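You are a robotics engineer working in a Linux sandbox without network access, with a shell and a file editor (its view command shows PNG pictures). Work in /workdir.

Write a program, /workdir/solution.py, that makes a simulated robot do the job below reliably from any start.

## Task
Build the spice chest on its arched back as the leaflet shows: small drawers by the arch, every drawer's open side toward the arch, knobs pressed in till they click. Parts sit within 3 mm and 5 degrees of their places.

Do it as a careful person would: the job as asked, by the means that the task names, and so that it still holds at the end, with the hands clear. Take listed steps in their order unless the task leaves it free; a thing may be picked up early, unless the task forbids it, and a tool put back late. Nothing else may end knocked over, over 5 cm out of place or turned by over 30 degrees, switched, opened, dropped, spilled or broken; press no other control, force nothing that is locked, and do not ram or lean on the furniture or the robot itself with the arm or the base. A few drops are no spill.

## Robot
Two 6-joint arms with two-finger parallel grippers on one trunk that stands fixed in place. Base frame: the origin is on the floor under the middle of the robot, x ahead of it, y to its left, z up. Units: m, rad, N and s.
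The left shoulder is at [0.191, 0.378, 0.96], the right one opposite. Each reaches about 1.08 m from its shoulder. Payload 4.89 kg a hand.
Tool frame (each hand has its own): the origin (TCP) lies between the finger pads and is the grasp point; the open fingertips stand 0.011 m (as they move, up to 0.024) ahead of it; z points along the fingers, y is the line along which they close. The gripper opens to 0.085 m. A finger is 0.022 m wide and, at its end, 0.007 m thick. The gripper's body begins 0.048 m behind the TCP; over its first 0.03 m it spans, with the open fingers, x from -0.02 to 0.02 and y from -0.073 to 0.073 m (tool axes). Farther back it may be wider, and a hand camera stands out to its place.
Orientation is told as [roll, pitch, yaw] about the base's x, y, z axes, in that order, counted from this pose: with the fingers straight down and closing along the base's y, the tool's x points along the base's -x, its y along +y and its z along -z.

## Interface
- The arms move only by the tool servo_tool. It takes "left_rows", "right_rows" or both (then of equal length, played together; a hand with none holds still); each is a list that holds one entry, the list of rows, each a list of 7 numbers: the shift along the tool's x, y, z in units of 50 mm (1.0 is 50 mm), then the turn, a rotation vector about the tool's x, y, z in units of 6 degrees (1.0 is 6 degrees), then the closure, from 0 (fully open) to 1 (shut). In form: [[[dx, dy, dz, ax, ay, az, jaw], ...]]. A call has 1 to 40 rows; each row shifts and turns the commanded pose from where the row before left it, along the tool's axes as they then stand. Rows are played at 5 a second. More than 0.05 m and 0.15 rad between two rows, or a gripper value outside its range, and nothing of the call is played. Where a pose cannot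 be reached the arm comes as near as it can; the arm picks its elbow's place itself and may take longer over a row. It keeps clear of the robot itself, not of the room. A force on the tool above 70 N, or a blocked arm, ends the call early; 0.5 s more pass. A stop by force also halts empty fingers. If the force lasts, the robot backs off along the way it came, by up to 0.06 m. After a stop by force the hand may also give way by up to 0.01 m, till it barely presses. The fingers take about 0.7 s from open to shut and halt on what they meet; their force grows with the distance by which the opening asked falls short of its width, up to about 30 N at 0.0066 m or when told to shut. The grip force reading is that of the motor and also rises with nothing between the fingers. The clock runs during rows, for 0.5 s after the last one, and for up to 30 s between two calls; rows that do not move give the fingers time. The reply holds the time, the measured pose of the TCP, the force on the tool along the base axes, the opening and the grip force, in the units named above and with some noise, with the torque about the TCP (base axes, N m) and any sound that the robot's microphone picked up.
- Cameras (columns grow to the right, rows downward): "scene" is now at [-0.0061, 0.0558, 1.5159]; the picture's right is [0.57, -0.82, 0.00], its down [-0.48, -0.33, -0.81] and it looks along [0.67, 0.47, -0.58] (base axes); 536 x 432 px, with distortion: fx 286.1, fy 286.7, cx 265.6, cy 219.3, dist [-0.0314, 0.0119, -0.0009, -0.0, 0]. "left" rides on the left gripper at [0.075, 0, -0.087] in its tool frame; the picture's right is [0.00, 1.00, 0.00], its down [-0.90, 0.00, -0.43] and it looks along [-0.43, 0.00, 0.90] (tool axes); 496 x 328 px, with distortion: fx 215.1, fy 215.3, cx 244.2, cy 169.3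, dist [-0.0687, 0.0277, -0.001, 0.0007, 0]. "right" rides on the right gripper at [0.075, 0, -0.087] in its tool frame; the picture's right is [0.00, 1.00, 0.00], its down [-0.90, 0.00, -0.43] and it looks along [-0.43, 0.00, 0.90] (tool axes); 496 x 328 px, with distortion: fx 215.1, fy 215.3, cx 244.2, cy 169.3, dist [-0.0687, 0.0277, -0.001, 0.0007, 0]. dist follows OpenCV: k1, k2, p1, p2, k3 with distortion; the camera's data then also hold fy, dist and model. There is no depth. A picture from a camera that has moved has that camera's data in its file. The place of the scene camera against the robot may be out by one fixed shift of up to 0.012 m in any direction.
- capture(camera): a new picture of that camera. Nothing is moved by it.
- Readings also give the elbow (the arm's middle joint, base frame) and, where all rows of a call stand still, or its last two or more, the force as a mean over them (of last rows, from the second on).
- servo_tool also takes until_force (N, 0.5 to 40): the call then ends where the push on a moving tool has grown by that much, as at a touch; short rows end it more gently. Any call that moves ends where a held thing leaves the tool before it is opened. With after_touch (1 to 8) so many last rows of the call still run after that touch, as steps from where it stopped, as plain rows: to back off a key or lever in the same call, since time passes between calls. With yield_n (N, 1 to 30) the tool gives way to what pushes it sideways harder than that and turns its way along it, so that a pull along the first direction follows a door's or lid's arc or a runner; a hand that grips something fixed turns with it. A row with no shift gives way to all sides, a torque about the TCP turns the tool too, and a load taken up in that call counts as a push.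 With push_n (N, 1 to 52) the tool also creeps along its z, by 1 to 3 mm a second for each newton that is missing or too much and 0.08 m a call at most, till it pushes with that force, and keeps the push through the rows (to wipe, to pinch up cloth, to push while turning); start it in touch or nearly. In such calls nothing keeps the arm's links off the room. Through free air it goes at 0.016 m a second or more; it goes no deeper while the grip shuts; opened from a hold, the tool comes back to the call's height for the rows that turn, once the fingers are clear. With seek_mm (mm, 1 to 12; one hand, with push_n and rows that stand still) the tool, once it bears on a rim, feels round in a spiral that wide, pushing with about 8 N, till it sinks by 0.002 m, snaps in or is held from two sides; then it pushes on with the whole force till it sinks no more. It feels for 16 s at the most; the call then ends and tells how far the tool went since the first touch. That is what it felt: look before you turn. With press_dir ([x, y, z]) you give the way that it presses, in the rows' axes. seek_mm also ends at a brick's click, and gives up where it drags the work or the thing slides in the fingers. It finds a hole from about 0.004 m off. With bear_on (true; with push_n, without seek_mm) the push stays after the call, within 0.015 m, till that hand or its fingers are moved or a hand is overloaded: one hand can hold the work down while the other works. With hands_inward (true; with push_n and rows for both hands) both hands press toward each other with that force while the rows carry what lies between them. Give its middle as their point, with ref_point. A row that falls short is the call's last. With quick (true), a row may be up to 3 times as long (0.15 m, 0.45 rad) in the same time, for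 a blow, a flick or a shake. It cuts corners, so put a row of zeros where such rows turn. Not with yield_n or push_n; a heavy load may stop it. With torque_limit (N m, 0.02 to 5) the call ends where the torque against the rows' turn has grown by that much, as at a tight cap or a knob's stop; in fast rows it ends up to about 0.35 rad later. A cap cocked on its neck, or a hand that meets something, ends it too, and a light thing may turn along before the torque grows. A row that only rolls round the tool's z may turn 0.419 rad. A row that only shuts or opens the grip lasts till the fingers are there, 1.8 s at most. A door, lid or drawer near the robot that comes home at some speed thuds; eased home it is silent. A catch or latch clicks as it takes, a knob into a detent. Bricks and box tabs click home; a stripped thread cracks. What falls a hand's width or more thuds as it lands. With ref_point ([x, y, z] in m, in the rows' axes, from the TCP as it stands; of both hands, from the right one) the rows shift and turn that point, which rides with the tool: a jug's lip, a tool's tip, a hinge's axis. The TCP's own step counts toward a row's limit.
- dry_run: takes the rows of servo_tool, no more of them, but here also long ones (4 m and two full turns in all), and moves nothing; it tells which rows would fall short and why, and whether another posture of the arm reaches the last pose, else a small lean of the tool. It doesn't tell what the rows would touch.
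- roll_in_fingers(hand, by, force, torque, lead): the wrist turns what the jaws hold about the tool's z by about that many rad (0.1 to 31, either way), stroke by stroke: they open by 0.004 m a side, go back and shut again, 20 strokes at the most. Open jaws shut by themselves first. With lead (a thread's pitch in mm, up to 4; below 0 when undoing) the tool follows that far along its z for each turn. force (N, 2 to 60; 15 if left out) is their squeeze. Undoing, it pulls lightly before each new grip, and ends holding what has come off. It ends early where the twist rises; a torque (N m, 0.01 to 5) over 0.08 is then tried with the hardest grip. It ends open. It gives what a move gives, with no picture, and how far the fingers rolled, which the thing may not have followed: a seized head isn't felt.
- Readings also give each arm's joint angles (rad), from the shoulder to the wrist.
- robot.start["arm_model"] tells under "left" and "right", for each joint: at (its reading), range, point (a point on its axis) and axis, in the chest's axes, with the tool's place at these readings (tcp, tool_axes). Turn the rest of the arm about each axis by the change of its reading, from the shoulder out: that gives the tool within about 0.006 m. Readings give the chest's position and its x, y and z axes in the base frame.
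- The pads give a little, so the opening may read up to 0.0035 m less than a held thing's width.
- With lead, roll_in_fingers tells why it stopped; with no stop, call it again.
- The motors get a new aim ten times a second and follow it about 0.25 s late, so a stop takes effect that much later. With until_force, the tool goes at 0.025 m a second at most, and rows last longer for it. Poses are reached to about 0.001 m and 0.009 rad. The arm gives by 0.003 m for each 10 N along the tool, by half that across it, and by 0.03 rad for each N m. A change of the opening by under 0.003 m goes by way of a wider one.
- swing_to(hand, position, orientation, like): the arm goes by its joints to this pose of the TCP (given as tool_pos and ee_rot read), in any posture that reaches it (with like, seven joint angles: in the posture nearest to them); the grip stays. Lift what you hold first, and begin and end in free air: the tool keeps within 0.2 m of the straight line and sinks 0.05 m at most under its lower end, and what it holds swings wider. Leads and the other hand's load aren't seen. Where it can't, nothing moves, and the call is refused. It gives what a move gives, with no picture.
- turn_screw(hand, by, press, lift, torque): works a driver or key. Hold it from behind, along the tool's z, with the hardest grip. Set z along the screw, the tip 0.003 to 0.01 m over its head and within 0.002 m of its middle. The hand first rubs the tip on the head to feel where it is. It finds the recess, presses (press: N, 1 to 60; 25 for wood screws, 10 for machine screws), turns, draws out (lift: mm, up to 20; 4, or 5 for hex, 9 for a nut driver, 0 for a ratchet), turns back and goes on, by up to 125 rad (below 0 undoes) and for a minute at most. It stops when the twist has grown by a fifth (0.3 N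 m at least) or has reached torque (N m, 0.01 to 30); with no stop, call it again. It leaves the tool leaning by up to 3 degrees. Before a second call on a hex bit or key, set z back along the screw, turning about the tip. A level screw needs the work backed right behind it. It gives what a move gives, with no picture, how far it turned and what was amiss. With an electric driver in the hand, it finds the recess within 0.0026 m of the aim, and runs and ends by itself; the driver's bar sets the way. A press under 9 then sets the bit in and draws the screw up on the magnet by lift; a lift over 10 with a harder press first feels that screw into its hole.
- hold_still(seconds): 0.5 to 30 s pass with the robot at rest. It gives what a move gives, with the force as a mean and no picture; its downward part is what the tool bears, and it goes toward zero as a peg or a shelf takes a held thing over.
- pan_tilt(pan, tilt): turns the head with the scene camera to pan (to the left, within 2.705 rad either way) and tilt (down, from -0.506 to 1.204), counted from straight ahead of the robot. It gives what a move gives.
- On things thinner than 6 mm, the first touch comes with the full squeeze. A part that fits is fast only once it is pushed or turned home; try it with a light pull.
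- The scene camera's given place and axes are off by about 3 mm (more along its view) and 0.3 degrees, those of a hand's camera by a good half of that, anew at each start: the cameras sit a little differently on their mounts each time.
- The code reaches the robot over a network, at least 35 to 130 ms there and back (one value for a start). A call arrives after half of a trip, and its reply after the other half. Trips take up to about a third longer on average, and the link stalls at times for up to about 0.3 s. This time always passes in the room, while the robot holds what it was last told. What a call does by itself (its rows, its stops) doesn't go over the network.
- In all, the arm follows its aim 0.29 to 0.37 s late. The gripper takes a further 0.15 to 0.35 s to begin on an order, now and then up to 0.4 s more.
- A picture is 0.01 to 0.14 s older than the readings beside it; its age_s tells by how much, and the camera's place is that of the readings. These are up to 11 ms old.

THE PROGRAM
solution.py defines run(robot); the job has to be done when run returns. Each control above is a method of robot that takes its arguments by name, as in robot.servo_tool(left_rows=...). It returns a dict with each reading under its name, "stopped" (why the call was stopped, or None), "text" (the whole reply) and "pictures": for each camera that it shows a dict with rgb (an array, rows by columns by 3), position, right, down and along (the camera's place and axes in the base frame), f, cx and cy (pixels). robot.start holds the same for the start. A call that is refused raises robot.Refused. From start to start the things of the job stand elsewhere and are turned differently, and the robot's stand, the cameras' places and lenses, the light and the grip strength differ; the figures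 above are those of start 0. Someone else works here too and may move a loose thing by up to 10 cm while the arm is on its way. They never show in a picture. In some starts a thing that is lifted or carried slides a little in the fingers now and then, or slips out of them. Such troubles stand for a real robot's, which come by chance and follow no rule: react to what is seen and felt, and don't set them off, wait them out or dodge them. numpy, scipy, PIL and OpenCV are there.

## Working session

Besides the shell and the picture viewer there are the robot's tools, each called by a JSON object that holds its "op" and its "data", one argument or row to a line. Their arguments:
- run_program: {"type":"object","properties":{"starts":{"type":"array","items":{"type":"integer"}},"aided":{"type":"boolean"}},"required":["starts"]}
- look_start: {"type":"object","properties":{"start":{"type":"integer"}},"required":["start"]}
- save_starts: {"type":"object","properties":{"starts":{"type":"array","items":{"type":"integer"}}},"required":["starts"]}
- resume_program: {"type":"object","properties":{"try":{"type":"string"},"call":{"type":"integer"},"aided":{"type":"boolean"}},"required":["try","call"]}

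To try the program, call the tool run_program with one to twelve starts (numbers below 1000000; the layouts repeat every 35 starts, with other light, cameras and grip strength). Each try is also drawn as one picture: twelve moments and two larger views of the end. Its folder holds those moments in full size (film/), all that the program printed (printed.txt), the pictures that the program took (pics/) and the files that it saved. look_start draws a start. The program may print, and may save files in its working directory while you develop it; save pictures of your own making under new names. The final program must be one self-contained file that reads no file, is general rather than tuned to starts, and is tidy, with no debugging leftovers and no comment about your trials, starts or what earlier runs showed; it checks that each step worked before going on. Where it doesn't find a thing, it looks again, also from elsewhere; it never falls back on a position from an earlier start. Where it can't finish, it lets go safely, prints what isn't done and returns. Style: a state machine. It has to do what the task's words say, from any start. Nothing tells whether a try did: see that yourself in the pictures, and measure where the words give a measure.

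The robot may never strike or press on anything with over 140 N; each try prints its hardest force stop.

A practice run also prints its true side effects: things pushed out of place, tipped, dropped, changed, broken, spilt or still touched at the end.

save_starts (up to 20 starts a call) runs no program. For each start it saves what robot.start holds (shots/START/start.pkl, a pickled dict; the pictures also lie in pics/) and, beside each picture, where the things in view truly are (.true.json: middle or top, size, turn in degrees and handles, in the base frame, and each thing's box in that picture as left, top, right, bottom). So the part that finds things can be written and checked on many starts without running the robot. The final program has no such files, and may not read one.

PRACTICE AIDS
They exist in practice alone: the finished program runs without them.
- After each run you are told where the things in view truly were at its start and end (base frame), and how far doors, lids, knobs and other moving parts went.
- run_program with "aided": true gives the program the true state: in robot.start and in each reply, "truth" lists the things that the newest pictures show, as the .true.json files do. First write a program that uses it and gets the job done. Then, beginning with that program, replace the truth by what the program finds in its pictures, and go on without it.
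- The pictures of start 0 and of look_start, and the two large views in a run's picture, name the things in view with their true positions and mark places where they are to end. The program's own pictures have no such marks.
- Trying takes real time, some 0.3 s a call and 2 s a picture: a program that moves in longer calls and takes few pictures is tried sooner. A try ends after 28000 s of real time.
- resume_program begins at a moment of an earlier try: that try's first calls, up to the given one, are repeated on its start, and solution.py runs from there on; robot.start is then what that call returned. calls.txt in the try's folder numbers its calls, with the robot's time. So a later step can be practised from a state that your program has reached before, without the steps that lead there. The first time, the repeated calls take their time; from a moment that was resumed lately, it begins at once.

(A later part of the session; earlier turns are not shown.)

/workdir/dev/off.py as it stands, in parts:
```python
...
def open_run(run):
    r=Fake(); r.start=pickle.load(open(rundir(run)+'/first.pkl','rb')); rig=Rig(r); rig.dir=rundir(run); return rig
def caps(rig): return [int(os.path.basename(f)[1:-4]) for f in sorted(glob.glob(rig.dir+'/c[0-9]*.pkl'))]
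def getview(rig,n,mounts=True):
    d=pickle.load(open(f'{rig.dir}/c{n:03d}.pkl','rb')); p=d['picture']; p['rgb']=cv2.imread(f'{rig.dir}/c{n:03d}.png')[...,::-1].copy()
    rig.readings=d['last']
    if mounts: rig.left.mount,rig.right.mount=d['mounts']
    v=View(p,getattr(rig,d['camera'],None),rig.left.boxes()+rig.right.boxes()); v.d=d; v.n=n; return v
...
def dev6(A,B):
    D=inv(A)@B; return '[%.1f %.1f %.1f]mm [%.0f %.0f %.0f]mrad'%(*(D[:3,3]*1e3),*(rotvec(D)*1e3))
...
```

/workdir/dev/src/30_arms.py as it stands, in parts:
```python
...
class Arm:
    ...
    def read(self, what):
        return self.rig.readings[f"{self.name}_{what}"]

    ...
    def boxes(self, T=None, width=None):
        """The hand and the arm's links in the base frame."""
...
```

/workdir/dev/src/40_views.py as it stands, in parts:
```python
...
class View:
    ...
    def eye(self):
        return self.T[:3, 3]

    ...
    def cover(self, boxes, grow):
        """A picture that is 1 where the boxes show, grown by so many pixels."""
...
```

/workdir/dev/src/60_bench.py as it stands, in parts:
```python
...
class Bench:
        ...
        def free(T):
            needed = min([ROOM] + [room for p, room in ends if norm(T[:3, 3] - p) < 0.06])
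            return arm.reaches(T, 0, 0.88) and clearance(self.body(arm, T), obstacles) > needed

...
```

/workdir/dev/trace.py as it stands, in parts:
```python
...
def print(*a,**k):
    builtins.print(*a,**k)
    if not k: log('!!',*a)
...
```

{"op": "run_program", "data": {
  "starts": [0,6,7,8,9,11,14,16,18,23],
  "aided": true
}}

```text
start 0: the program ran to its end; ended at 858 s after 519 calls; force stops 0; side effects: none; picture: runs/021_start0/film.png
truly, at the start (base frame, m): arched chest back middle [0.61, 0.475, 0.75], turned 50.0 degrees; chest side middle [0.349, 0.578, 0.781], turned -135.0 degrees; chest side middle [0.381, 0.609, 0.781], turned -135.0 degrees; plain dovetailed board middle [0.412, 0.641, 0.781], turned -45.0 degrees; grooved dovetailed board middle [0.444, 0.673, 0.781], turned -45.0 degrees; chest shelf board middle [0.476, 0.705, 0.781], turned -45.0 degrees; chest divider middle [0.476, 0.769, 0.781], turned 45.0 degrees; chest divider middle [0.54, 0.705, 0.781], turned 45.0 degrees; wide spice drawer middle [0.771, 0.153, 0.775], turned 116.0 degrees; small spice drawer middle [0.682, 0.311, 0.775], turned 74.0 degrees; small spice drawer middle [0.786, 0.293, 0.775], turned 126.0 degrees; small spice drawer middle [0.938, 0.171, 0.775], turned -26.0 degrees; walnut drawer knob middle [0.863, 0.466, 0.755], turned -72.0 degrees; walnut drawer knob middle [0.933, 0.359, 0.755], turned 51.0 degrees; walnut drawer knob middle [0.979, 0.262, 0.755], turned -82.0 degrees
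truly, at the end (base frame, m): arched chest back middle [0.612, 0.475, 0.75], turned 50.0 degrees; chest side middle [0.69, 0.541, 0.784], turned -130.0 degrees; chest side middle [0.561, 0.387, 0.784], turned 50.0 degrees; plain dovetailed board middle [0.673, 0.424, 0.784], turned 50.0 degrees; grooved dovetailed board middle [0.578, 0.505, 0.784], turned 50.0 degrees; chest shelf board middle [0.626, 0.464, 0.784], turned 50.0 degrees; chest divider middle [0.623, 0.51, 0.784], turned -130.0 degrees; chest divider middle [0.581, 0.459, 0.784], turned 50.0 degrees; wide spice drawer middle [0.649, 0.445, 0.784], turned 50.0 degrees; small spice drawer middle [0.561, 0.433, 0.784], turned 50.0 degrees; small spice drawer middle [0.645, 0.534, 0.784], turned 50.0 degrees; small spice drawer middle [0.602, 0.483, 0.784], turned 50.0 degrees; walnut drawer knob middle [0.602, 0.483, 0.824], turned -97.0 degrees; walnut drawer knob middle [0.838, 0.315, 0.748], turned -45.0 degrees; walnut drawer knob middle [0.645, 0.534, 0.824], turned 60.0 degrees; walnut drawer knob middle [0.561, 0.433, 0.824], turned -50.0 degrees
align: there is no free way for the right arm
align: there is no free way for the right arm
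align: there is no free way for the right arm
align: there is no free way for the right arm
align: there is no free way for the right arm
align: there is no free way for the right arm
align: there is no free way for the right arm
Not done: 1 x knob

start 6: the program ran to its end; ended at 711 s after 413 calls; force stops 0; side effects: none; picture: runs/021_start6/film.png
truly, at the start (base frame, m): arched chest back middle [0.752, -0.041, 0.75], turned -103.0 degrees; chest side middle [0.655, 0.212, 0.781], turned -180.0 degrees; chest side middle [0.7, 0.212, 0.781], turned -180.0 degrees; plain dovetailed board middle [0.745, 0.212, 0.781], turned -90.0 degrees; grooved dovetailed board middle [0.79, 0.212, 0.781], turned -90.0 degrees; chest shelf board middle [0.835, 0.212, 0.781], turned -90.0 degrees; chest divider middle [0.88, 0.257, 0.781], turned 0.0 degrees; chest divider middle [0.88, 0.167, 0.781], turned 0.0 degrees; wide spice drawer middle [0.655, -0.287, 0.775], turned -98.0 degrees; small spice drawer middle [0.743, -0.214, 0.775], turned -95.0 degrees; small spice drawer middle [0.741, -0.328, 0.775], turned 82.0 degrees; small spice drawer middle [0.736, -0.478, 0.775], turned 20.0 degrees; walnut drawer knob middle [0.912, -0.21, 0.755], turned -114.0 degrees; walnut drawer knob middle [0.807, -0.276, 0.748], turned 113.0 degrees; walnut drawer knob middle [0.965, -0.346, 0.755], turned 39.0 degrees; walnut drawer knob middle [0.924, -0.441, 0.755], turned -42.0 degrees
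truly, at the end (base frame, m): arched chest back middle [0.75, -0.042, 0.75], turned -103.0 degrees; chest side middle [0.71, -0.135, 0.784], turned 77.0 degrees; chest side middle [0.755, 0.06, 0.784], turned -103.0 degrees; plain dovetailed board middle [0.672, -0.024, 0.784], turned -103.0 degrees; grooved dovetailed board middle [0.794, -0.052, 0.784], turned -103.0 degrees; chest shelf board middle [0.733, -0.038, 0.784], turned -103.0 degrees; chest divider middle [0.755, -0.077, 0.784], turned -103.0 degrees; chest divider middle [0.771, -0.013, 0.784], turned -103.0 degrees; wide spice drawer middle [0.703, -0.031, 0.784], turned -103.0 degrees; small spice drawer middle [0.762, -0.045, 0.784], turned -103.0 degrees; small spice drawer middle [0.749, -0.108, 0.784], turned -103.0 degrees; small spice drawer middle [0.777, 0.019, 0.784], turned -103.0 degrees; walnut drawer knob middle [0.912, -0.21, 0.755], turned -114.0 degrees; walnut drawer knob middle [0.81, -0.279, 0.749], turned 109.0 degrees; walnut drawer knob middle [0.965, -0.346, 0.755], turned 39.0 degrees; walnut drawer knob middle [0.924, -0.441, 0.755], turned -42.0 degrees
enter: the knob does not find its way in
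Not done: 1 x shelf, 4 x knob

start 7: the program ran to its end; ended at 829 s after 658 calls; force stops 0; side effects: none; picture: runs/021_start7/film.png
truly, at the start (base frame, m): arched chest back middle [0.828, -0.03, 0.75], turned -179.0 degrees; chest side middle [0.655, 0.212, 0.781], turned -180.0 degrees; chest side middle [0.7, 0.212, 0.781], turned -180.0 degrees; plain dovetailed board middle [0.745, 0.212, 0.781], turned -90.0 degrees; grooved dovetailed board middle [0.79, 0.212, 0.781], turned -90.0 degrees; chest shelf board middle [0.835, 0.212, 0.781], turned -90.0 degrees; chest divider middle [0.88, 0.257, 0.781], turned 0.0 degrees; chest divider middle [0.88, 0.167, 0.781], turned 0.0 degrees; wide spice drawer middle [0.658, -0.28, 0.775], turned 72.0 degrees; small spice drawer middle [0.774, -0.209, 0.775], turned 38.0 degrees; small spice drawer middle [0.765, -0.333, 0.775], turned 68.0 degrees; small spice drawer middle [0.777, -0.438, 0.775], turned -156.0 degrees; walnut drawer knob middle [0.897, -0.241, 0.755], turned 107.0 degrees; walnut drawer knob middle [0.9, -0.288, 0.755], turned 105.0 degrees; walnut drawer knob middle [0.892, -0.338, 0.755], turned 71.0 degrees; walnut drawer knob middle [0.903, -0.382, 0.748], turned -92.0 degrees
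truly, at the end (base frame, m): arched chest back middle [0.738, -0.03, 0.75], turned -178.0 degrees; chest side middle [0.637, -0.016, 0.784], turned 2.0 degrees; chest side middle [0.837, -0.009, 0.784], turned -178.0 degrees; plain dovetailed board middle [0.735, 0.049, 0.784], turned -178.0 degrees; grooved dovetailed board middle [0.74, -0.075, 0.784], turned 2.0 degrees; chest shelf board middle [0.736, -0.013, 0.784], turned -178.0 degrees; chest divider middle [0.88, 0.256, 0.781], turned -1.0 degrees; chest divider middle [0.88, 0.167, 0.781], turned 0.0 degrees; wide spice drawer middle [0.658, -0.28, 0.775], turned 72.0 degrees; small spice drawer middle [0.774, -0.209, 0.775], turned 38.0 degrees; small spice drawer middle [0.765, -0.333, 0.775], turned 68.0 degrees; small spice drawer middle [0.777, -0.438, 0.775], turned -156.0 degrees; walnut drawer knob middle [0.897, -0.241, 0.755], turned 107.0 degrees; walnut drawer knob middle [0.9, -0.288, 0.755], turned 105.0 degrees; walnut drawer knob middle [0.892, -0.338, 0.755], turned 71.0 degrees; walnut drawer knob middle [0.903, -0.382, 0.748], turned -92.0 degrees
enter: the grooved dovetailed board does not find its way in
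enter: the divider does not find its way in
enter: the divider does not find its way in
enter: the divider does not find its way in
enter: the divider does not find its way in
enter: the divider does not find its way in
Not done: 2 x divider, 3 x small drawer, 1 x wide drawer, 4 x knob

start 8: the program ran to its end; ended at 312 s after 191 calls; force stops 0; side effects: none; picture: runs/021_start8/film.png
truly, at the start (base frame, m): arched chest back middle [0.828, 0.04, 0.75], turned -99.0 degrees; chest side middle [0.705, 0.312, 0.781], turned -180.0 degrees; chest side middle [0.75, 0.312, 0.781], turned -180.0 degrees; plain dovetailed board middle [0.795, 0.312, 0.781], turned -90.0 degrees; grooved dovetailed board middle [0.84, 0.312, 0.781], turned -90.0 degrees; chest shelf board middle [0.885, 0.312, 0.781], turned -90.0 degrees; chest divider middle [0.93, 0.357, 0.781], turned 0.0 degrees; chest divider middle [0.93, 0.267, 0.781], turned 0.0 degrees; wide spice drawer middle [0.698, -0.242, 0.775], turned -87.0 degrees; small spice drawer middle [0.8, -0.137, 0.775], turned -121.0 degrees; small spice drawer middle [0.783, -0.24, 0.775], turned -103.0 degrees; small spice drawer middle [0.824, -0.352, 0.775], turned -129.0 degrees; walnut drawer knob middle [1.004, -0.173, 0.755], turned -115.0 degrees; walnut drawer knob middle [0.895, -0.172, 0.767], turned -85.0 degrees; walnut drawer knob middle [0.947, -0.208, 0.748], turned -103.0 degrees; walnut drawer knob middle [0.952, -0.285, 0.755], turned 167.0 degrees
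truly, at the end (base frame, m): arched chest back middle [0.782, 0.053, 0.75], turned -99.0 degrees; chest side middle [0.705, 0.312, 0.781], turned 180.0 degrees; chest side middle [0.75, 0.312, 0.781], turned -180.0 degrees; plain dovetailed board middle [0.795, 0.312, 0.781], turned -90.0 degrees; grooved dovetailed board middle [0.84, 0.312, 0.781], turned -90.0 degrees; chest shelf board middle [0.885, 0.312, 0.781], turned -90.0 degrees; chest divider middle [0.93, 0.357, 0.781], turned 0.0 degrees; chest divider middle [0.93, 0.267, 0.781], turned 0.0 degrees; wide spice drawer middle [0.698, -0.242, 0.775], turned -87.0 degrees; small spice drawer middle [0.8, -0.137, 0.775], turned -121.0 degrees; small spice drawer middle [0.783, -0.24, 0.775], turned -103.0 degrees; small spice drawer middle [0.824, -0.352, 0.775], turned -129.0 degrees; walnut drawer knob middle [1.004, -0.173, 0.755], turned -115.0 degrees; walnut drawer knob middle [0.895, -0.172, 0.767], turned -85.0 degrees; walnut drawer knob middle [0.947, -0.208, 0.748], turned -103.0 degrees; walnut drawer knob middle [0.952, -0.285, 0.755], turned 167.0 degrees
align: it is not clear which way round the side is
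align: it is not clear which way round the side is
align: it is not clear which way round the side is
align: it is not clear which way round the side is
align: it is not clear which way round the side is
Not done: 2 x side, 1 x plain dovetailed board, 1 x grooved dovetailed board, 1 x shelf, 2 x divider, 3 x small drawer, 1 x wide drawer, 4 x knob

start 9: the program ran to its end; ended at 1203 s after 826 calls; force stops 0; side effects: none; picture: runs/021_start9/film.png
truly, at the start (base frame, m): arched chest back middle [0.832, -0.044, 0.75], turned -104.0 degrees; chest side middle [0.655, 0.212, 0.781], turned -180.0 degrees; chest side middle [0.7, 0.212, 0.781], turned -180.0 degrees; plain dovetailed board middle [0.745, 0.212, 0.781], turned -90.0 degrees; grooved dovetailed board middle [0.79, 0.212, 0.781], turned -90.0 degrees; chest shelf board middle [0.835, 0.212, 0.781], turned -90.0 degrees; chest divider middle [0.88, 0.257, 0.781], turned 0.0 degrees; chest divider middle [0.88, 0.167, 0.781], turned 0.0 degrees; wide spice drawer middle [0.662, -0.259, 0.775], turned -88.0 degrees; small spice drawer middle [0.824, -0.259, 0.775], turned -75.0 degrees; small spice drawer middle [0.765, -0.353, 0.775], turned 169.0 degrees; small spice drawer middle [0.703, -0.459, 0.775], turned 151.0 degrees; walnut drawer knob middle [0.896, -0.241, 0.767], turned -86.0 degrees; walnut drawer knob middle [0.94, -0.289, 0.755], turned 164.0 degrees; walnut drawer knob middle [0.857, -0.321, 0.748], turned 159.0 degrees; walnut drawer knob middle [0.9, -0.46, 0.755], turned -150.0 degrees
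truly, at the end (base frame, m): arched chest back middle [0.738, -0.045, 0.75], turned -104.0 degrees; chest side middle [0.697, -0.138, 0.784], turned 76.0 degrees; chest side middle [0.747, 0.056, 0.784], turned -104.0 degrees; plain dovetailed board middle [0.661, -0.026, 0.784], turned -104.0 degrees; grooved dovetailed board middle [0.782, -0.057, 0.784], turned -104.0 degrees; chest shelf board middle [0.722, -0.041, 0.784], turned -104.0 degrees; chest divider middle [0.759, -0.017, 0.784], turned -104.0 degrees; chest divider middle [0.743, -0.08, 0.784], turned -105.0 degrees; wide spice drawer middle [0.692, -0.034, 0.784], turned -104.0 degrees; small spice drawer middle [0.753, -0.048, 0.784], turned -104.0 degrees; small spice drawer middle [0.736, -0.113, 0.784], turned -104.0 degrees; small spice drawer middle [0.767, 0.014, 0.784], turned -104.0 degrees; walnut drawer knob middle [0.896, -0.241, 0.767], turned -86.0 degrees; walnut drawer knob middle [0.753, -0.048, 0.824], turned 169.0 degrees; walnut drawer knob middle [0.767, 0.014, 0.824], turned 120.0 degrees; walnut drawer knob middle [0.736, -0.113, 0.824], turned -147.0 degrees
survey: the knob is not to be found
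survey: the knob is not to be found
survey: the knob is not to be found
survey: the knob is not to be found
survey: the knob is not to be found
survey: the knob is not to be found
Not done: 1 x knob

start 11: the program ran to its end; ended at 859 s after 504 calls; force stops 0; side effects: none; picture: runs/021_start11/film.png
truly, at the start (base frame, m): arched chest back middle [0.83, 0.011, 0.75], turned -72.0 degrees; chest side middle [0.655, 0.262, 0.781], turned -180.0 degrees; chest side middle [0.7, 0.262, 0.781], turned -180.0 degrees; plain dovetailed board middle [0.745, 0.262, 0.781], turned -90.0 degrees; grooved dovetailed board middle [0.79, 0.262, 0.781], turned -90.0 degrees; chest shelf board middle [0.835, 0.262, 0.781], turned -90.0 degrees; chest divider middle [0.88, 0.307, 0.781], turned 0.0 degrees; chest divider middle [0.88, 0.217, 0.781], turned 0.0 degrees; wide spice drawer middle [0.646, -0.266, 0.775], turned -95.0 degrees; small spice drawer middle [0.632, -0.119, 0.775], turned -87.0 degrees; small spice drawer middle [0.739, -0.231, 0.775], turned 106.0 degrees; small spice drawer middle [0.744, -0.347, 0.775], turned 174.0 degrees; walnut drawer knob middle [0.932, -0.18, 0.755], turned -148.0 degrees; walnut drawer knob middle [0.838, -0.195, 0.755], turned -96.0 degrees; walnut drawer knob middle [0.818, -0.271, 0.755], turned -87.0 degrees; walnut drawer knob middle [0.912, -0.391, 0.755], turned 52.0 degrees
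truly, at the end (base frame, m): arched chest back middle [0.756, -0.005, 0.75], turned -71.0 degrees; chest side middle [0.772, -0.105, 0.784], turned 109.0 degrees; chest side middle [0.708, 0.085, 0.784], turned -72.0 degrees; plain dovetailed board middle [0.68, -0.03, 0.784], turned 109.0 degrees; grooved dovetailed board middle [0.799, 0.009, 0.784], turned -71.0 degrees; chest shelf board middle [0.739, -0.011, 0.784], turned -71.0 degrees; chest divider middle [0.757, 0.03, 0.784], turned 109.0 degrees; chest divider middle [0.78, -0.032, 0.784], turned -71.0 degrees; wide spice drawer middle [0.71, -0.02, 0.784], turned -71.0 degrees; small spice drawer middle [0.749, 0.062, 0.784], turned -71.0 degrees; small spice drawer middle [0.788, -0.063, 0.784], turned -71.0 degrees; small spice drawer middle [0.77, -0.001, 0.784], turned -71.0 degrees; walnut drawer knob middle [0.71, -0.02, 0.824], turned -163.0 degrees; walnut drawer knob middle [0.788, -0.063, 0.824], turned -109.0 degrees; walnut drawer knob middle [0.749, 0.062, 0.824], turned -91.0 degrees; walnut drawer knob middle [0.77, -0.001, 0.824], turned 44.0 degrees
Not done: 1 x plain dovetailed board

start 14: the program ran to its end; ended at 757 s after 444 calls; force stops 0; side effects: none; picture: runs/021_start14/film.png
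truly, at the start (base frame, m): arched chest back middle [0.787, 0.048, 0.75], turned 179.0 degrees; chest side middle [0.655, 0.262, 0.781], turned -180.0 degrees; chest side middle [0.7, 0.262, 0.781], turned -180.0 degrees; plain dovetailed board middle [0.745, 0.262, 0.781], turned -90.0 degrees; grooved dovetailed board middle [0.79, 0.262, 0.781], turned -90.0 degrees; chest shelf board middle [0.835, 0.262, 0.781], turned -90.0 degrees; chest divider middle [0.88, 0.307, 0.781], turned 0.0 degrees; chest divider middle [0.88, 0.217, 0.781], turned 0.0 degrees; wide spice drawer middle [0.652, -0.319, 0.775], turned -104.0 degrees; small spice drawer middle [0.65, -0.117, 0.775], turned -67.0 degrees; small spice drawer middle [0.778, -0.191, 0.775], turned 90.0 degrees; small spice drawer middle [0.753, -0.377, 0.775], turned -161.0 degrees; walnut drawer knob middle [0.887, -0.134, 0.755], turned 149.0 degrees; walnut drawer knob middle [0.884, -0.24, 0.748], turned 112.0 degrees; walnut drawer knob middle [0.891, -0.321, 0.748], turned 20.0 degrees; walnut drawer knob middle [0.928, -0.33, 0.755], turned -17.0 degrees
truly, at the end (base frame, m): arched chest back middle [0.757, 0.033, 0.75], turned 178.0 degrees; chest side middle [0.657, 0.053, 0.784], turned -2.0 degrees; chest side middle [0.857, 0.047, 0.784], turned 178.0 degrees; plain dovetailed board middle [0.759, 0.112, 0.784], turned 178.0 degrees; grooved dovetailed board middle [0.755, -0.013, 0.784], turned 178.0 degrees; chest shelf board middle [0.757, 0.05, 0.784], turned 178.0 degrees; chest divider middle [0.723, 0.02, 0.784], turned -1.0 degrees; chest divider middle [0.789, 0.018, 0.784], turned -2.0 degrees; wide spice drawer middle [0.757, 0.081, 0.784], turned 178.0 degrees; small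 spice drawer middle [0.821, 0.016, 0.784], turned 178.0 degrees; small spice drawer middle [0.755, 0.02, 0.784], turned 179.0 degrees; small spice drawer middle [0.691, 0.02, 0.784], turned 179.0 degrees; walnut drawer knob middle [0.821, 0.016, 0.824], turned 139.0 degrees; walnut drawer knob middle [0.757, 0.081, 0.824], turned 54.0 degrees; walnut drawer knob middle [0.755, 0.02, 0.824], turned 13.0 degrees; walnut drawer knob middle [0.691, 0.02, 0.824], turned -20.0 degrees
pick: the knob is no longer where it was
The spice chest is built.

start 16: the program ran to its end; ended at 1272 s after 843 calls; force stops 0; side effects: none; picture: runs/021_start16/film.png
truly, at the start (base frame, m): arched chest back middle [0.799, 0.009, 0.75], turned -78.0 degrees; chest side middle [0.655, 0.262, 0.781], turned -180.0 degrees; chest side middle [0.7, 0.262, 0.781], turned -180.0 degrees; plain dovetailed board middle [0.745, 0.262, 0.781], turned -90.0 degrees; grooved dovetailed board middle [0.79, 0.262, 0.781], turned -90.0 degrees; chest shelf board middle [0.835, 0.262, 0.781], turned -90.0 degrees; chest divider middle [0.88, 0.307, 0.781], turned 0.0 degrees; chest divider middle [0.88, 0.217, 0.781], turned 0.0 degrees; wide spice drawer middle [0.656, -0.288, 0.775], turned -103.0 degrees; small spice drawer middle [0.758, -0.161, 0.775], turned -92.0 degrees; small spice drawer middle [0.76, -0.267, 0.775], turned -22.0 degrees; small spice drawer middle [0.816, -0.389, 0.775], turned -100.0 degrees; walnut drawer knob middle [0.943, -0.124, 0.755], turned 97.0 degrees; walnut drawer knob middle [0.895, -0.205, 0.755], turned 26.0 degrees; walnut drawer knob middle [0.915, -0.277, 0.755], turned 82.0 degrees; walnut drawer knob middle [0.958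, -0.331, 0.755], turned -90.0 degrees
truly, at the end (base frame, m): arched chest back middle [0.768, 0.009, 0.75], turned -77.0 degrees; chest side middle [0.773, -0.092, 0.784], turned 103.0 degrees; chest side middle [0.729, 0.103, 0.784], turned -77.0 degrees; plain dovetailed board middle [0.69, -0.008, 0.784], turned -77.0 degrees; grooved dovetailed board middle [0.812, 0.019, 0.784], turned -77.0 degrees; chest shelf board middle [0.751, 0.005, 0.784], turned -77.0 degrees; chest divider middle [0.774, 0.044, 0.784], turned -77.0 degrees; chest divider middle [0.788, -0.02, 0.784], turned 103.0 degrees; wide spice drawer middle [0.722, -0.002, 0.784], turned -77.0 degrees; small spice drawer middle [0.766, 0.075, 0.784], turned -77.0 degrees; small spice drawer middle [0.781, 0.012, 0.784], turned -77.0 degrees; small spice drawer middle [0.796, -0.051, 0.784], turned -78.0 degrees; walnut drawer knob middle [0.781, 0.012, 0.824], turned 82.0 degrees; walnut drawer knob middle [0.766, 0.075, 0.824], turned 17.0 degrees; walnut drawer knob middle [0.796, -0.051, 0.824], turned 73.0 degrees; walnut drawer knob middle [0.722, -0.002, 0.824], turned -97.0 degrees
pick: the fingers met something on their way to the small drawer
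pick: the fingers did not close on the small drawer
survey: the small drawer is not to be found
pick: the small drawer is no longer where it was
pick: the fingers did not close on the knob
The spice chest is built.

start 18: the program ran to its end; ended at 59 s after 37 calls; force stops 0; side effects: none; picture: runs/021_start18/film.png
truly, at the start (base frame, m): arched chest back middle [0.808, 0.07, 0.75], turned 3.0 degrees; chest side middle [0.655, 0.362, 0.781], turned -180.0 degrees; chest side middle [0.7, 0.362, 0.781], turned -180.0 degrees; plain dovetailed board middle [0.745, 0.362, 0.781], turned -90.0 degrees; grooved dovetailed board middle [0.79, 0.362, 0.781], turned -90.0 degrees; chest shelf board middle [0.835, 0.362, 0.781], turned -90.0 degrees; chest divider middle [0.88, 0.407, 0.781], turned 0.0 degrees; chest divider middle [0.88, 0.317, 0.781], turned 0.0 degrees; wide spice drawer middle [0.654, -0.168, 0.775], turned -93.0 degrees; small spice drawer middle [0.76, -0.087, 0.775], turned -83.0 degrees; small spice drawer middle [0.762, -0.17, 0.775], turned 84.0 degrees; small spice drawer middle [0.757, -0.287, 0.775], turned -108.0 degrees; walnut drawer knob middle [0.936, -0.077, 0.755], turned -80.0 degrees; walnut drawer knob middle [0.889, -0.121, 0.755], turned 11.0 degrees; walnut drawer knob middle [0.902, -0.172, 0.755], turned -9.0 degrees; walnut drawer knob middle [0.883, -0.24, 0.748], turned -77.0 degrees
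truly, at the end (base frame, m): arched chest back middle [0.808, 0.07, 0.75], turned 3.0 degrees; chest side middle [0.655, 0.362, 0.781], turned -180.0 degrees; chest side middle [0.7, 0.362, 0.781], turned -180.0 degrees; plain dovetailed board middle [0.745, 0.362, 0.781], turned -90.0 degrees; grooved dovetailed board middle [0.79, 0.362, 0.781], turned -90.0 degrees; chest shelf board middle [0.835, 0.362, 0.781], turned -90.0 degrees; chest divider middle [0.88, 0.407, 0.781], turned 0.0 degrees; chest divider middle [0.88, 0.317, 0.781], turned 0.0 degrees; wide spice drawer middle [0.654, -0.168, 0.775], turned -93.0 degrees; small spice drawer middle [0.76, -0.087, 0.775], turned -83.0 degrees; small spice drawer middle [0.762, -0.17, 0.775], turned 84.0 degrees; small spice drawer middle [0.757, -0.287, 0.775], turned -108.0 degrees; walnut drawer knob middle [0.936, -0.077, 0.755], turned -80.0 degrees; walnut drawer knob middle [0.889, -0.121, 0.755], turned 11.0 degrees; walnut drawer knob middle [0.902, -0.172, 0.755], turned -9.0 degrees; walnut drawer knob middle [0.883, -0.24, 0.748], turned -77.0 degrees
survey: there is no free way for the left arm
survey: there is no free way for the left arm
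survey: there is no free way for the left arm
survey: there is no free way for the left arm
survey: there is no free way for the left arm
survey: there is no free way for the left arm
Not done: 2 x side, 1 x plain dovetailed board, 1 x grooved dovetailed board, 1 x shelf, 2 x divider, 3 x small drawer, 1 x wide drawer, 4 x knob

start 23: the program ran to its end; ended at 235 s after 141 calls; force stops 0; side effects: none; picture: runs/021_start23/film.png
truly, at the start (base frame, m): arched chest back middle [0.874, 0.014, 0.75], turned -30.0 degrees; chest side middle [0.705, 0.262, 0.781], turned -180.0 degrees; chest side middle [0.75, 0.262, 0.781], turned -180.0 degrees; plain dovetailed board middle [0.795, 0.262, 0.781], turned -90.0 degrees; grooved dovetailed board middle [0.84, 0.262, 0.781], turned -90.0 degrees; chest shelf board middle [0.885, 0.262, 0.781], turned -90.0 degrees; chest divider middle [0.93, 0.307, 0.781], turned 0.0 degrees; chest divider middle [0.93, 0.217, 0.781], turned 0.0 degrees; wide spice drawer middle [0.706, -0.283, 0.775], turned -93.0 degrees; small spice drawer middle [0.804, -0.178, 0.775], turned -99.0 degrees; small spice drawer middle [0.828, -0.293, 0.775], turned -142.0 degrees; small spice drawer middle [0.822, -0.425, 0.775], turned 155.0 degrees; walnut drawer knob middle [0.987, -0.178, 0.755], turned -165.0 degrees; walnut drawer knob middle [0.859, -0.207, 0.748], turned 94.0 degrees; walnut drawer knob middle [0.98, -0.263, 0.755], turned 155.0 degrees; walnut drawer knob middle [0.956, -0.31, 0.755], turned 43.0 degrees
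truly, at the end (base frame, m): arched chest back middle [0.799, 0.014, 0.75], turned -30.0 degrees; chest side middle [0.878, -0.05, 0.784], turned 150.0 degrees; chest side middle [0.704, 0.048, 0.784], turned -30.0 degrees; plain dovetailed board middle [0.795, 0.261, 0.781], turned -90.0 degrees; grooved dovetailed board middle [0.84, 0.262, 0.781], turned -90.0 degrees; chest shelf board middle [0.885, 0.262, 0.781], turned -90.0 degrees; chest divider middle [0.93, 0.307, 0.781], turned 0.0 degrees; chest divider middle [0.93, 0.217, 0.781], turned 0.0 degrees; wide spice drawer middle [0.706, -0.283, 0.775], turned -93.0 degrees; small spice drawer middle [0.804, -0.178, 0.775], turned -99.0 degrees; small spice drawer middle [0.828, -0.293, 0.775], turned -142.0 degrees; small spice drawer middle [0.822, -0.425, 0.775], turned 155.0 degrees; walnut drawer knob middle [0.987, -0.178, 0.755], turned -165.0 degrees; walnut drawer knob middle [0.859, -0.207, 0.748], turned 94.0 degrees; walnut drawer knob middle [0.98, -0.263, 0.755], turned 155.0 degrees; walnut drawer knob middle [0.956, -0.31, 0.755], turned 43.0 degrees
align: there is no free way for the right arm
align: there is no free way for the right arm
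align: there is no free way for the right arm
align: there is no free way for the right arm
align: there is no free way for the right arm
Not done: 1 x plain dovetailed board, 1 x grooved dovetailed board, 1 x shelf, 2 x divider, 3 x small drawer, 1 x wide drawer, 4 x knob
```

```bash
cd /workdir; grep -v '^  #' runs/021_start7/log.txt | grep -n -i "grooved\|orient" | head -60 | cut -c1-220
```

```text
7:   orient flip False [  0.   -36.62  -0.02 -36.67] (834.7 212.1 781.0) yaw -90.09 tilt 0.11
8:   found grooved dovetailed board (791.4 217.9 779.0) yaw -89.96 tilt 0.71
9:   orient flip False [  0.   -35.99  -0.01 -35.98] (791.4 217.9 779.0) yaw -89.96 tilt 0.71
11:   orient flip False [   0.   -102.97  -21.7   -80.53] (700.2 212.0 780.5) yaw 90.06 tilt 0.18
13:   orient flip False [   0.   -112.06  -24.3   -87.27] (655.1 212.0 780.8) yaw 90.02 tilt 0.03
17:   orient flip True [   0.   -197.11 -181.44  -15.66] (658.1 -280.2 773.9) yaw -108.13 tilt 0.31
19:   orient flip False [  0.   -79.16 -83.47 -15.65] (774.4 -209.3 773.7) yaw 38.02 tilt 0.23
21:   orient flip False [   0.   -136.87 -115.24  -35.39] (766.3 -333.9 773.4) yaw 68.39 tilt 0.11
27:   orient flip True [   0.   -126.54  -98.62  -27.91] (777.1 -438.3 773.8) yaw -156.13 tilt 0.15
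42:   orient flip False [   0.   -169.05  -31.77 -136.71] (639.1 -13.8 809.7) yaw -88.67 tilt 0.37
59:   orient flip False [   0.   -216.4   -31.16 -184.87] (840.2 -7.5 810.0) yaw 91.80 tilt 0.32
82:>> check grooved dovetailed board cpu7
84:>> choose grooved dovetailed board cpu7
85:>> select grooved dovetailed board cpu7
86:>> pick grooved dovetailed board cpu7
87:   grasped grooved dovetailed board left cost 0.00 (790.3 216.8 779.0) yaw -89.73 tilt 0.92 w 0.0122 [1.1 -0.6 0.0]mm [-0 0 -2]mrad sup 0.80 142
88:>> dispatch grooved dovetailed board cpu7
89:>> carry grooved dovetailed board cpu7
90:>> align grooved dovetailed board cpu8
92:   orient flip False [  0.   -48.28  -0.01 -48.14] (740.3 -74.2 872.9) yaw 1.13 tilt 0.76
93:>> enter grooved dovetailed board cpu8
112:!! enter: the grooved dovetailed board does not find its way in
113:>> recover grooved dovetailed board cpu12
114:>> choose grooved dovetailed board cpu12
115:>> inspect grooved dovetailed board cpu12
119:>> choose grooved dovetailed board cpu13
120:>> dispatch grooved dovetailed board cpu13
121:>> carry grooved dovetailed board cpu13
122:>> align grooved dovetailed board cpu13
124:   orient flip False [  0.   -47.3    0.5  -47.52] (740.5 -74.0 868.9) yaw 1.89 tilt 0.54
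125:>> enter grooved dovetailed board cpu14
134:>> slide_home grooved dovetailed board cpu15
138:   sits grooved  0.3 [0.4 -0.5 -0.1]mm [9 -4 -5]mrad sup 0.81 360 chest 0.85
147:   orient flip False [  0.   -39.56  -0.03 -39.61] (737.5 -11.4 867.2) yaw -177.42 tilt 0.54
194:   sits grooved  -0.7 [0.5 0.1 -1.0]mm [-2 -3 -3]mrad sup 0.77 678 chest 0.83
227:   sits grooved  -0.0 [-0.5 -0.2 -0.1]mm [1 1 -1]mrad sup 0.76 713 chest 0.85
260:   sits grooved  -0.5 [0.5 -0.2 -0.8]mm [-2 3 -1]mrad sup 0.75 792 chest 0.83
302:   sits grooved  -0.3 [-0.3 -0.3 -0.3]mm [3 1 -2]mrad sup 0.78 719 chest 0.84
```

```bash
cd /workdir && grep -v '^  #' runs/021_start8/log.txt | cut -c1-200 | head -80
```

```text
>> locate side cpu0
   found arched back (813.8 41.9 747.3) yaw -99.29 tilt 0.06
>> calibrate side cpu1
>> survey side cpu1
   found wide drawer (697.6 -242.6 773.4) yaw 93.24 tilt 0.17
   orient flip False [   0.   -184.31 -184.31    0.  ] (697.6 -242.6 773.4) yaw 93.24 tilt 0.17
   found small drawer (800.8 -137.2 773.8) yaw 58.66 tilt 0.06
   orient flip True [  0.   -85.63 -64.83 -20.8 ] (800.8 -137.2 773.8) yaw -121.34 tilt 0.06
   found small drawer (783.7 -239.6 773.5) yaw 76.91 tilt 0.26
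   orient flip True [   0.   -126.96 -109.43  -17.53] (783.7 -239.6 773.5) yaw -103.09 tilt 0.26
   found small drawer (824.7 -352.5 773.5) yaw 50.75 tilt 0.24
   orient flip True [  0.   -90.88 -74.11 -21.09] (824.7 -352.5 773.5) yaw -129.25 tilt 0.24
   found knob block (896.7 -194.7 750.1) yaw 94.58 tilt 0.11
   found knob (1004.2 -173.3 755.6) yaw 88.90 tilt 0.00
   found knob (952.1 -285.2 755.6) yaw 70.47 tilt 0.00
   found knob (948.0 -207.7 748.1) yaw 95.72 tilt 76.00
   found divider (890.9 230.3 780.4) yaw 69.37 tilt 0.03
   found knob (841.6 238.2 749.3) yaw -1.11 tilt 75.99
   found shelf (794.4 309.8 782.0) yaw 90.05 tilt 0.16
   orient flip False [  0.   -11.55  -0.04 -11.58] (794.4 309.8 782.0) yaw 90.05 tilt 0.16
   found side (704.5 312.1 781.8) yaw 89.98 tilt 0.08
   orient flip False [  0.   -66.36  -4.48 -63.02] (704.5 312.1 781.8) yaw 89.98 tilt 0.08
   found side (750.2 312.5 781.6) yaw 89.91 tilt 0.28
   orient flip False [  0.   -38.45  -4.82 -34.91] (750.2 312.5 781.6) yaw 89.91 tilt 0.28
>> choose side cpu12
>> make_room side cpu12
>> draw_near side cpu12
   grasped arched back left cost 0.00 (810.7 42.4 748.6) yaw -99.61 tilt 0.18 w 0.068 [0.0 0.0 0.0]mm [0 0 0]mrad sup 0.00 0
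>> choose side cpu12
>> make_room side cpu12
>> choose side cpu12
>> select side cpu12
>> pick side cpu12
   grasped side left cost 0.00 (705.0 312.1 781.8) yaw 89.78 tilt 0.11 w 0.0121 [0.0 0.0 0.0]mm [0 0 0]mrad sup 0.00 0
>> dispatch side cpu12
>> carry side cpu12
>> align side cpu13
   at [-1.1 -0.7 26.9]mm [-2 3 -11]mrad slid [0.2 -0.1 0.4]mm [-0 0 -1]mrad chest (765.7 55.4 748.7) yaw -98.95  sup 0.95 313 0.93 400
   orient flip False [   0.   -121.15   -0.99 -121.27] (748.9 -43.9 810.6) yaw -9.58 tilt 0.23
!! align: it is not clear which way round the side is
>> recover side cpu13
>> choose side cpu13
>> dispatch side cpu13
>> carry side cpu13
>> align side cpu13
   at [0.0 -0.3 28.5]mm [-6 -6 -5]mrad slid [0.0 -0.1 0.0]mm [-5 -4 -3]mrad chest (765.8 55.5 748.7) yaw -98.96  sup 0.93 290 0.94 403
   orient flip False [   0.   -206.84   -0.07 -207.82] (750.2 -43.5 812.2) yaw -9.22 tilt 0.49
!! align: it is not clear which way round the side is
>> recover side cpu13
>> choose side cpu13
>> dispatch side cpu13
>> carry side cpu13
>> align side cpu13
   at [0.5 0.3 27.9]mm [2 6 12]mrad slid [0.4 0.2 0.2]mm [1 2 6]mrad chest (765.6 55.4 748.6) yaw -99.01  sup 0.92 320 0.94 247
   orient flip True [   0.   -280.13   -2.87 -276.41] (750.5 -43.1 811.5) yaw 171.65 tilt 179.64
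>> recover side cpu13
>> choose side cpu13
>> dispatch side cpu13
>> hand_over side cpu14
   grasped side right cost 0.56 (710.8 37.1 989.7) yaw 12.16 tilt 75.63 w 0.0122 [-0.2 0.0 0.5]mm [-1 1 0]mrad sup 0.94 92
>> dispatch side cpu14
>> carry side cpu14
>> align side cpu14
   at [-0.0 -0.9 27.4]mm [1 2 1]mrad slid [-0.5 0.0 -1.2]mm [5 1 0]mrad chest (765.5 56.1 748.7) yaw -98.78  sup 0.92 68 0.94 93
   orient flip True [   0.   -283.88   -5.21 -279.54] (750.1 -43.7 811.1) yaw 171.28 tilt 179.89
>> recover side cpu14
>> choose side cpu14
>> dispatch side cpu14
>> hand_over side cpu14
   grasped side left cost 0.00 (711.0 38.0 989.9) yaw -168.34 tilt 104.86 w 0.012 [-0.4 0.0 -0.2]mm [-0 -2 -0]mrad sup 0.91 47
>> dispatch side cpu17
>> carry side cpu17
>> align side cpu17
   at [0.2 0.2 28.4]mm [-6 5 -1]mrad slid [0.3 -0.1 0.3]mm [-3 2 -1]mrad chest (765.5 55.2 748.6) yaw -98.97  sup 0.93 322 0.93 246
   orient flip False [   0.   -352.03   -3.75 -348.4 ] (750.2 -43.4 812.1) yaw -9.03 tilt 0.44
!! align: it is not clear which way round the side is
>> recover side cpu17
>> choose side cpu17
>> dispatch side cpu17
>> carry side cpu17
```

```bash
cd /workdir && grep "capture" runs/021_start8/log.txt | head -60 | awk '{printf "%s%s ", $1, substr($3,1,1)}'; cat dev/see.py; cat dev/off.py
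```

```text
#1s #3l #5r #8l #10l #12l #14l #17r #19r #21r #23r #28l #30l #32l #34l #36l #38l #40l #42l #44l #46r #48r #50r #52r #54r #56r #58r #60r #62r #64r #66r #68r #70l #72l #74l #76l #78l #80l #82r #84r #86r #89r #91r #93r #95l #97l #99l #101l #109l #117r #119l #120r #124r #126l #127r #131r #133l #134r #138l #139r # see.py run scale cols n1 n2 ... : overlay believed parts (state at next capture if n ends with +)
exec(open('/workdir/dev/off.py').read())
rig=open_run(sys.argv[1]); sc=float(sys.argv[2]); ims=[]; ns=caps(rig)
for a in sys.argv[4:]:
    n=int(a.rstrip('-')); v=getview(rig,n); b=getbench(rig,v)
    ims.append(overlay(v,[] if a.endswith('-') else b.parts,sc=sc,mask=not a.endswith('-')))
sheet(ims,int(sys.argv[3]))
"""offline helpers: load program modules and saved views"""
import glob,pickle,time,sys,os
os.environ['OPENBLAS_NUM_THREADS']='1'
for f in sorted(glob.glob('/workdir/dev/src/*.py')): exec(compile(open(f).read(),f,'exec'))
np.set_printoptions(precision=2,suppress=True,linewidth=170)
def log(*a): print(*a)
class Fake:
    Refused=Exception
def rundir(run): return glob.glob(f'/workdir/runs/*{run}')[-1]
def open_run(run):
    r=Fake(); r.start=pickle.load(open(rundir(run)+'/first.pkl','rb')); rig=Rig(r); rig.dir=rundir(run); return rig
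def caps(rig): return [int(os.path.basename(f)[1:-4]) for f in sorted(glob.glob(rig.dir+'/c[0-9]*.pkl'))]
def getview(rig,n,mounts=True):
    d=pickle.load(open(f'{rig.dir}/c{n:03d}.pkl','rb')); p=d['picture']; p['rgb']=cv2.imread(f'{rig.dir}/c{n:03d}.png')[...,::-1].copy()
    rig.readings=d['last']
    if mounts: rig.left.mount,rig.right.mount=d['mounts']
    v=View(p,getattr(rig,d['camera'],None),rig.left.boxes()+rig.right.boxes()); v.d=d; v.n=n; return v
def overlay(v,parts,sc=2,blockers=(),crop=None,mask=True):
    im=cv2.resize(np.asarray(v.rgb).astype(np.uint8)[...,::-1],None,fx=sc,fy=sc,interpolation=cv2.INTER_CUBIC)
    if mask:
        cs,_=cv2.findContours(cv2.resize(v.free.astype(np.uint8),None,fx=sc,fy=sc,interpolation=0),cv2.RETR_LIST,1); cv2.drawContours(im,cs,-1,(255,0,255),1)
    for p in parts:
        P,uv,n,inw=visible_edges(p,v,boxes_of(parts)+list(blockers))
        if not len(P): continue
        o,c=find_edges(v,p.shape.material,uv,n,inw,1.5)
        for u,a,b in zip((uv+.5)*sc-.5,o,c): cv2.circle(im,tuple((u*16).round().astype(int)),12,(0,255,0) if abs(a)<.9 and b>.25 else (255,0,0),-1,cv2.LINE_AA,4)
    if crop is not None:
        c,r=crop; u=((v.project(np.asarray(c))+.5)*sc); im=cv2.getRectSubPix(im,(r,r),tuple(map(float,u)))
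    if v.arm: im=im[::-1,::-1].copy()
    cv2.putText(im,str(v.n),(3,14),0,.5,(0,255,255)); return im
def sheet(ims,cols,out='/workdir/v/a.png'):
    H=max(i.shape[0] for i in ims);W=max(i.shape[1] for i in ims)
    ims=[cv2.copyMakeBorder(i,0,H-i.shape[0],0,W-i.shape[1],0) for i in ims]
    while len(ims)%cols: ims.append(np.zeros_like(ims[0]))
    cv2.imwrite(out,np.vstack([np.hstack(ims[k:k+cols]) for k in range(0,len(ims),cols)]))
def show(T): return '(%.1f %.1f %.1f) yaw %.2f tilt %.2f'%(*(T[:3,3]*1e3),np.degrees(heading(T[:3,0])),np.degrees(angle_between(T[:3,2],UP)))
def dev6(A,B):
    D=inv(A)@B; return '[%.1f %.1f %.1f]mm [%.0f %.0f %.0f]mrad'%(*(D[:3,3]*1e3),*(rotvec(D)*1e3))
SH={s.name:s for s in BOARDS+DRAWERS+(BACK,BLOCK,KNOB)}
def getbench(rig,v):
    b=Bench(rig); st=v.d['state']; b.frame=st['frame']
    if isinstance(st['fixtures'],tuple): b.rack,b.outline,b.unseen=st['fixtures']
    b.parts=[Part(SH[n],T) for n,T,c in st['parts']]
    for p,(n,T,c) in zip(b.parts,st['parts']):
        if c: p.ride(b.back if c=='back' else getattr(rig,c))
    return b
```

```bash
cd /workdir && python3 dev/see.py 021_start8 1 3 10 28 30 32 109 119
```

```text
(no output)
```

View /workdir/v/a.png

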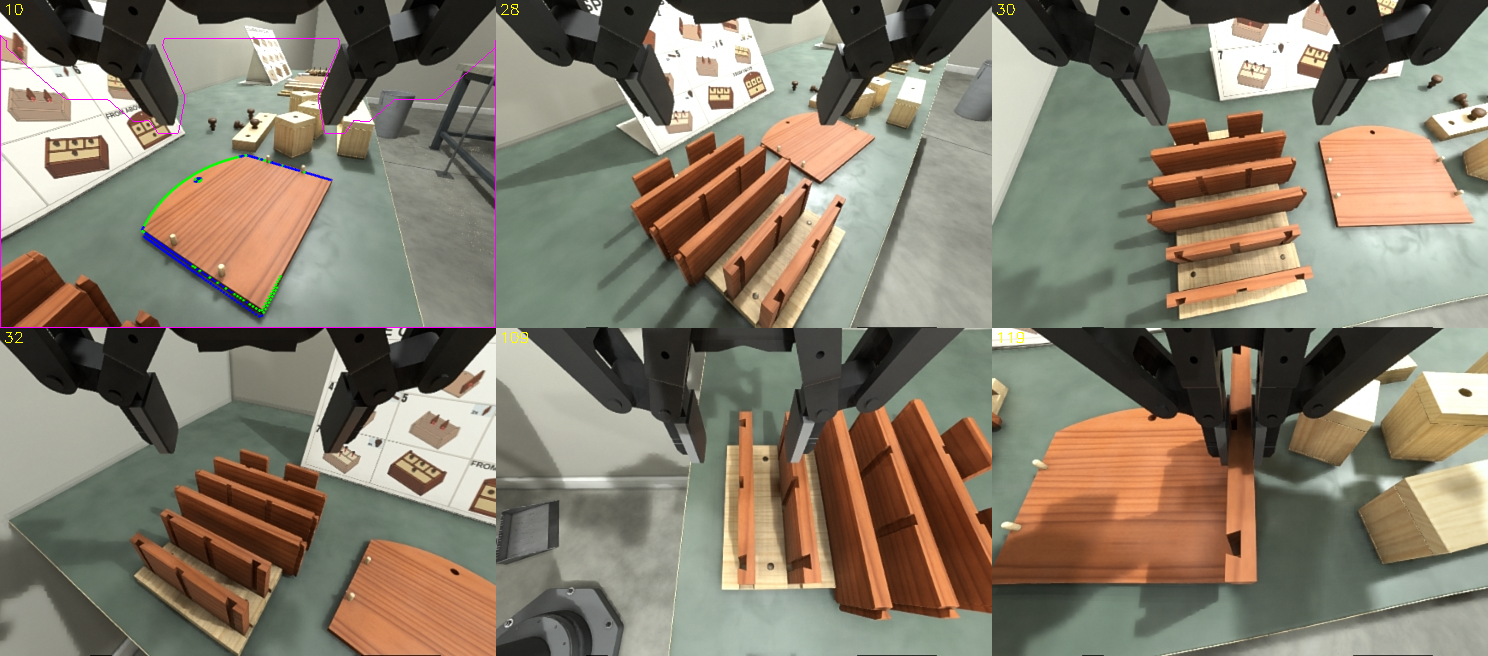

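```bash
cd /workdir && cat > /tmp/d.py <<'E'
exec(open('/workdir/dev/off.py').read())
for s in (8,7,0,6,9,11,14,16,18,23):
    rig=open_run(f'021_start{s}'); ns=caps(rig); v=getview(rig,ns[12]); print(s,*[dev6(np.eye(4),m) for m in v.d['mounts']],v.free.mean())
rig=open_run('021_start8'); v=getview(rig,28); print(v.d['picture'], v.T, rig.left.T)
for b in rig.left.boxes(): print(v.cover([b],3).mean().round(2),end=' ')
E
python3 /tmp/d.py
```

```text
8 [-1.0 -0.8 -4.4]mm [1 -0 4]mrad [-1.1 -2.2 -0.6]mm [-3 3 0]mrad 0.0
7 [-0.3 0.7 1.3]mm [-4 -1 3]mrad [-1.4 -0.3 0.1]mm [-3 -3 -2]mrad 0.7568782
0 [-0.0 0.5 2.6]mm [-1 -0 1]mrad [0.1 0.3 1.6]mm [-2 -1 3]mrad 0.7658893
6 [-1.1 1.3 -2.3]mm [-3 0 2]mrad [1.3 -2.2 2.9]mm [-3 2 1]mrad 0.73907727
9 [0.1 -0.5 2.8]mm [-2 1 3]mrad [0.2 1.7 -1.1]mm [-1 -0 3]mrad 0.7766707
11 [0.2 -3.0 -2.7]mm [1 -1 3]mrad [0.5 -0.3 -0.6]mm [0 1 -0]mrad 0.7853253
14 [2.4 -0.0 -1.1]mm [-1 1 -2]mrad [0.4 1.7 -2.0]mm [-3 -0 1]mrad 0.75868535
16 [-0.1 -0.6 -0.2]mm [-0 3 -0]mrad [1.2 1.1 -4.2]mm [-1 -2 -0]mrad 0.76813287Traceback (most recent call last):
  File "/tmp/d.py", line 3, in <module>
    rig=open_run(f'021_start{s}'); ns=caps(rig); v=getview(rig,ns[12]); print(s,*[dev6(np.eye(4),m) for m in v.d['mounts']],v.free.mean())
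                                                               ~~^^^^
IndexError: list index out of range
```

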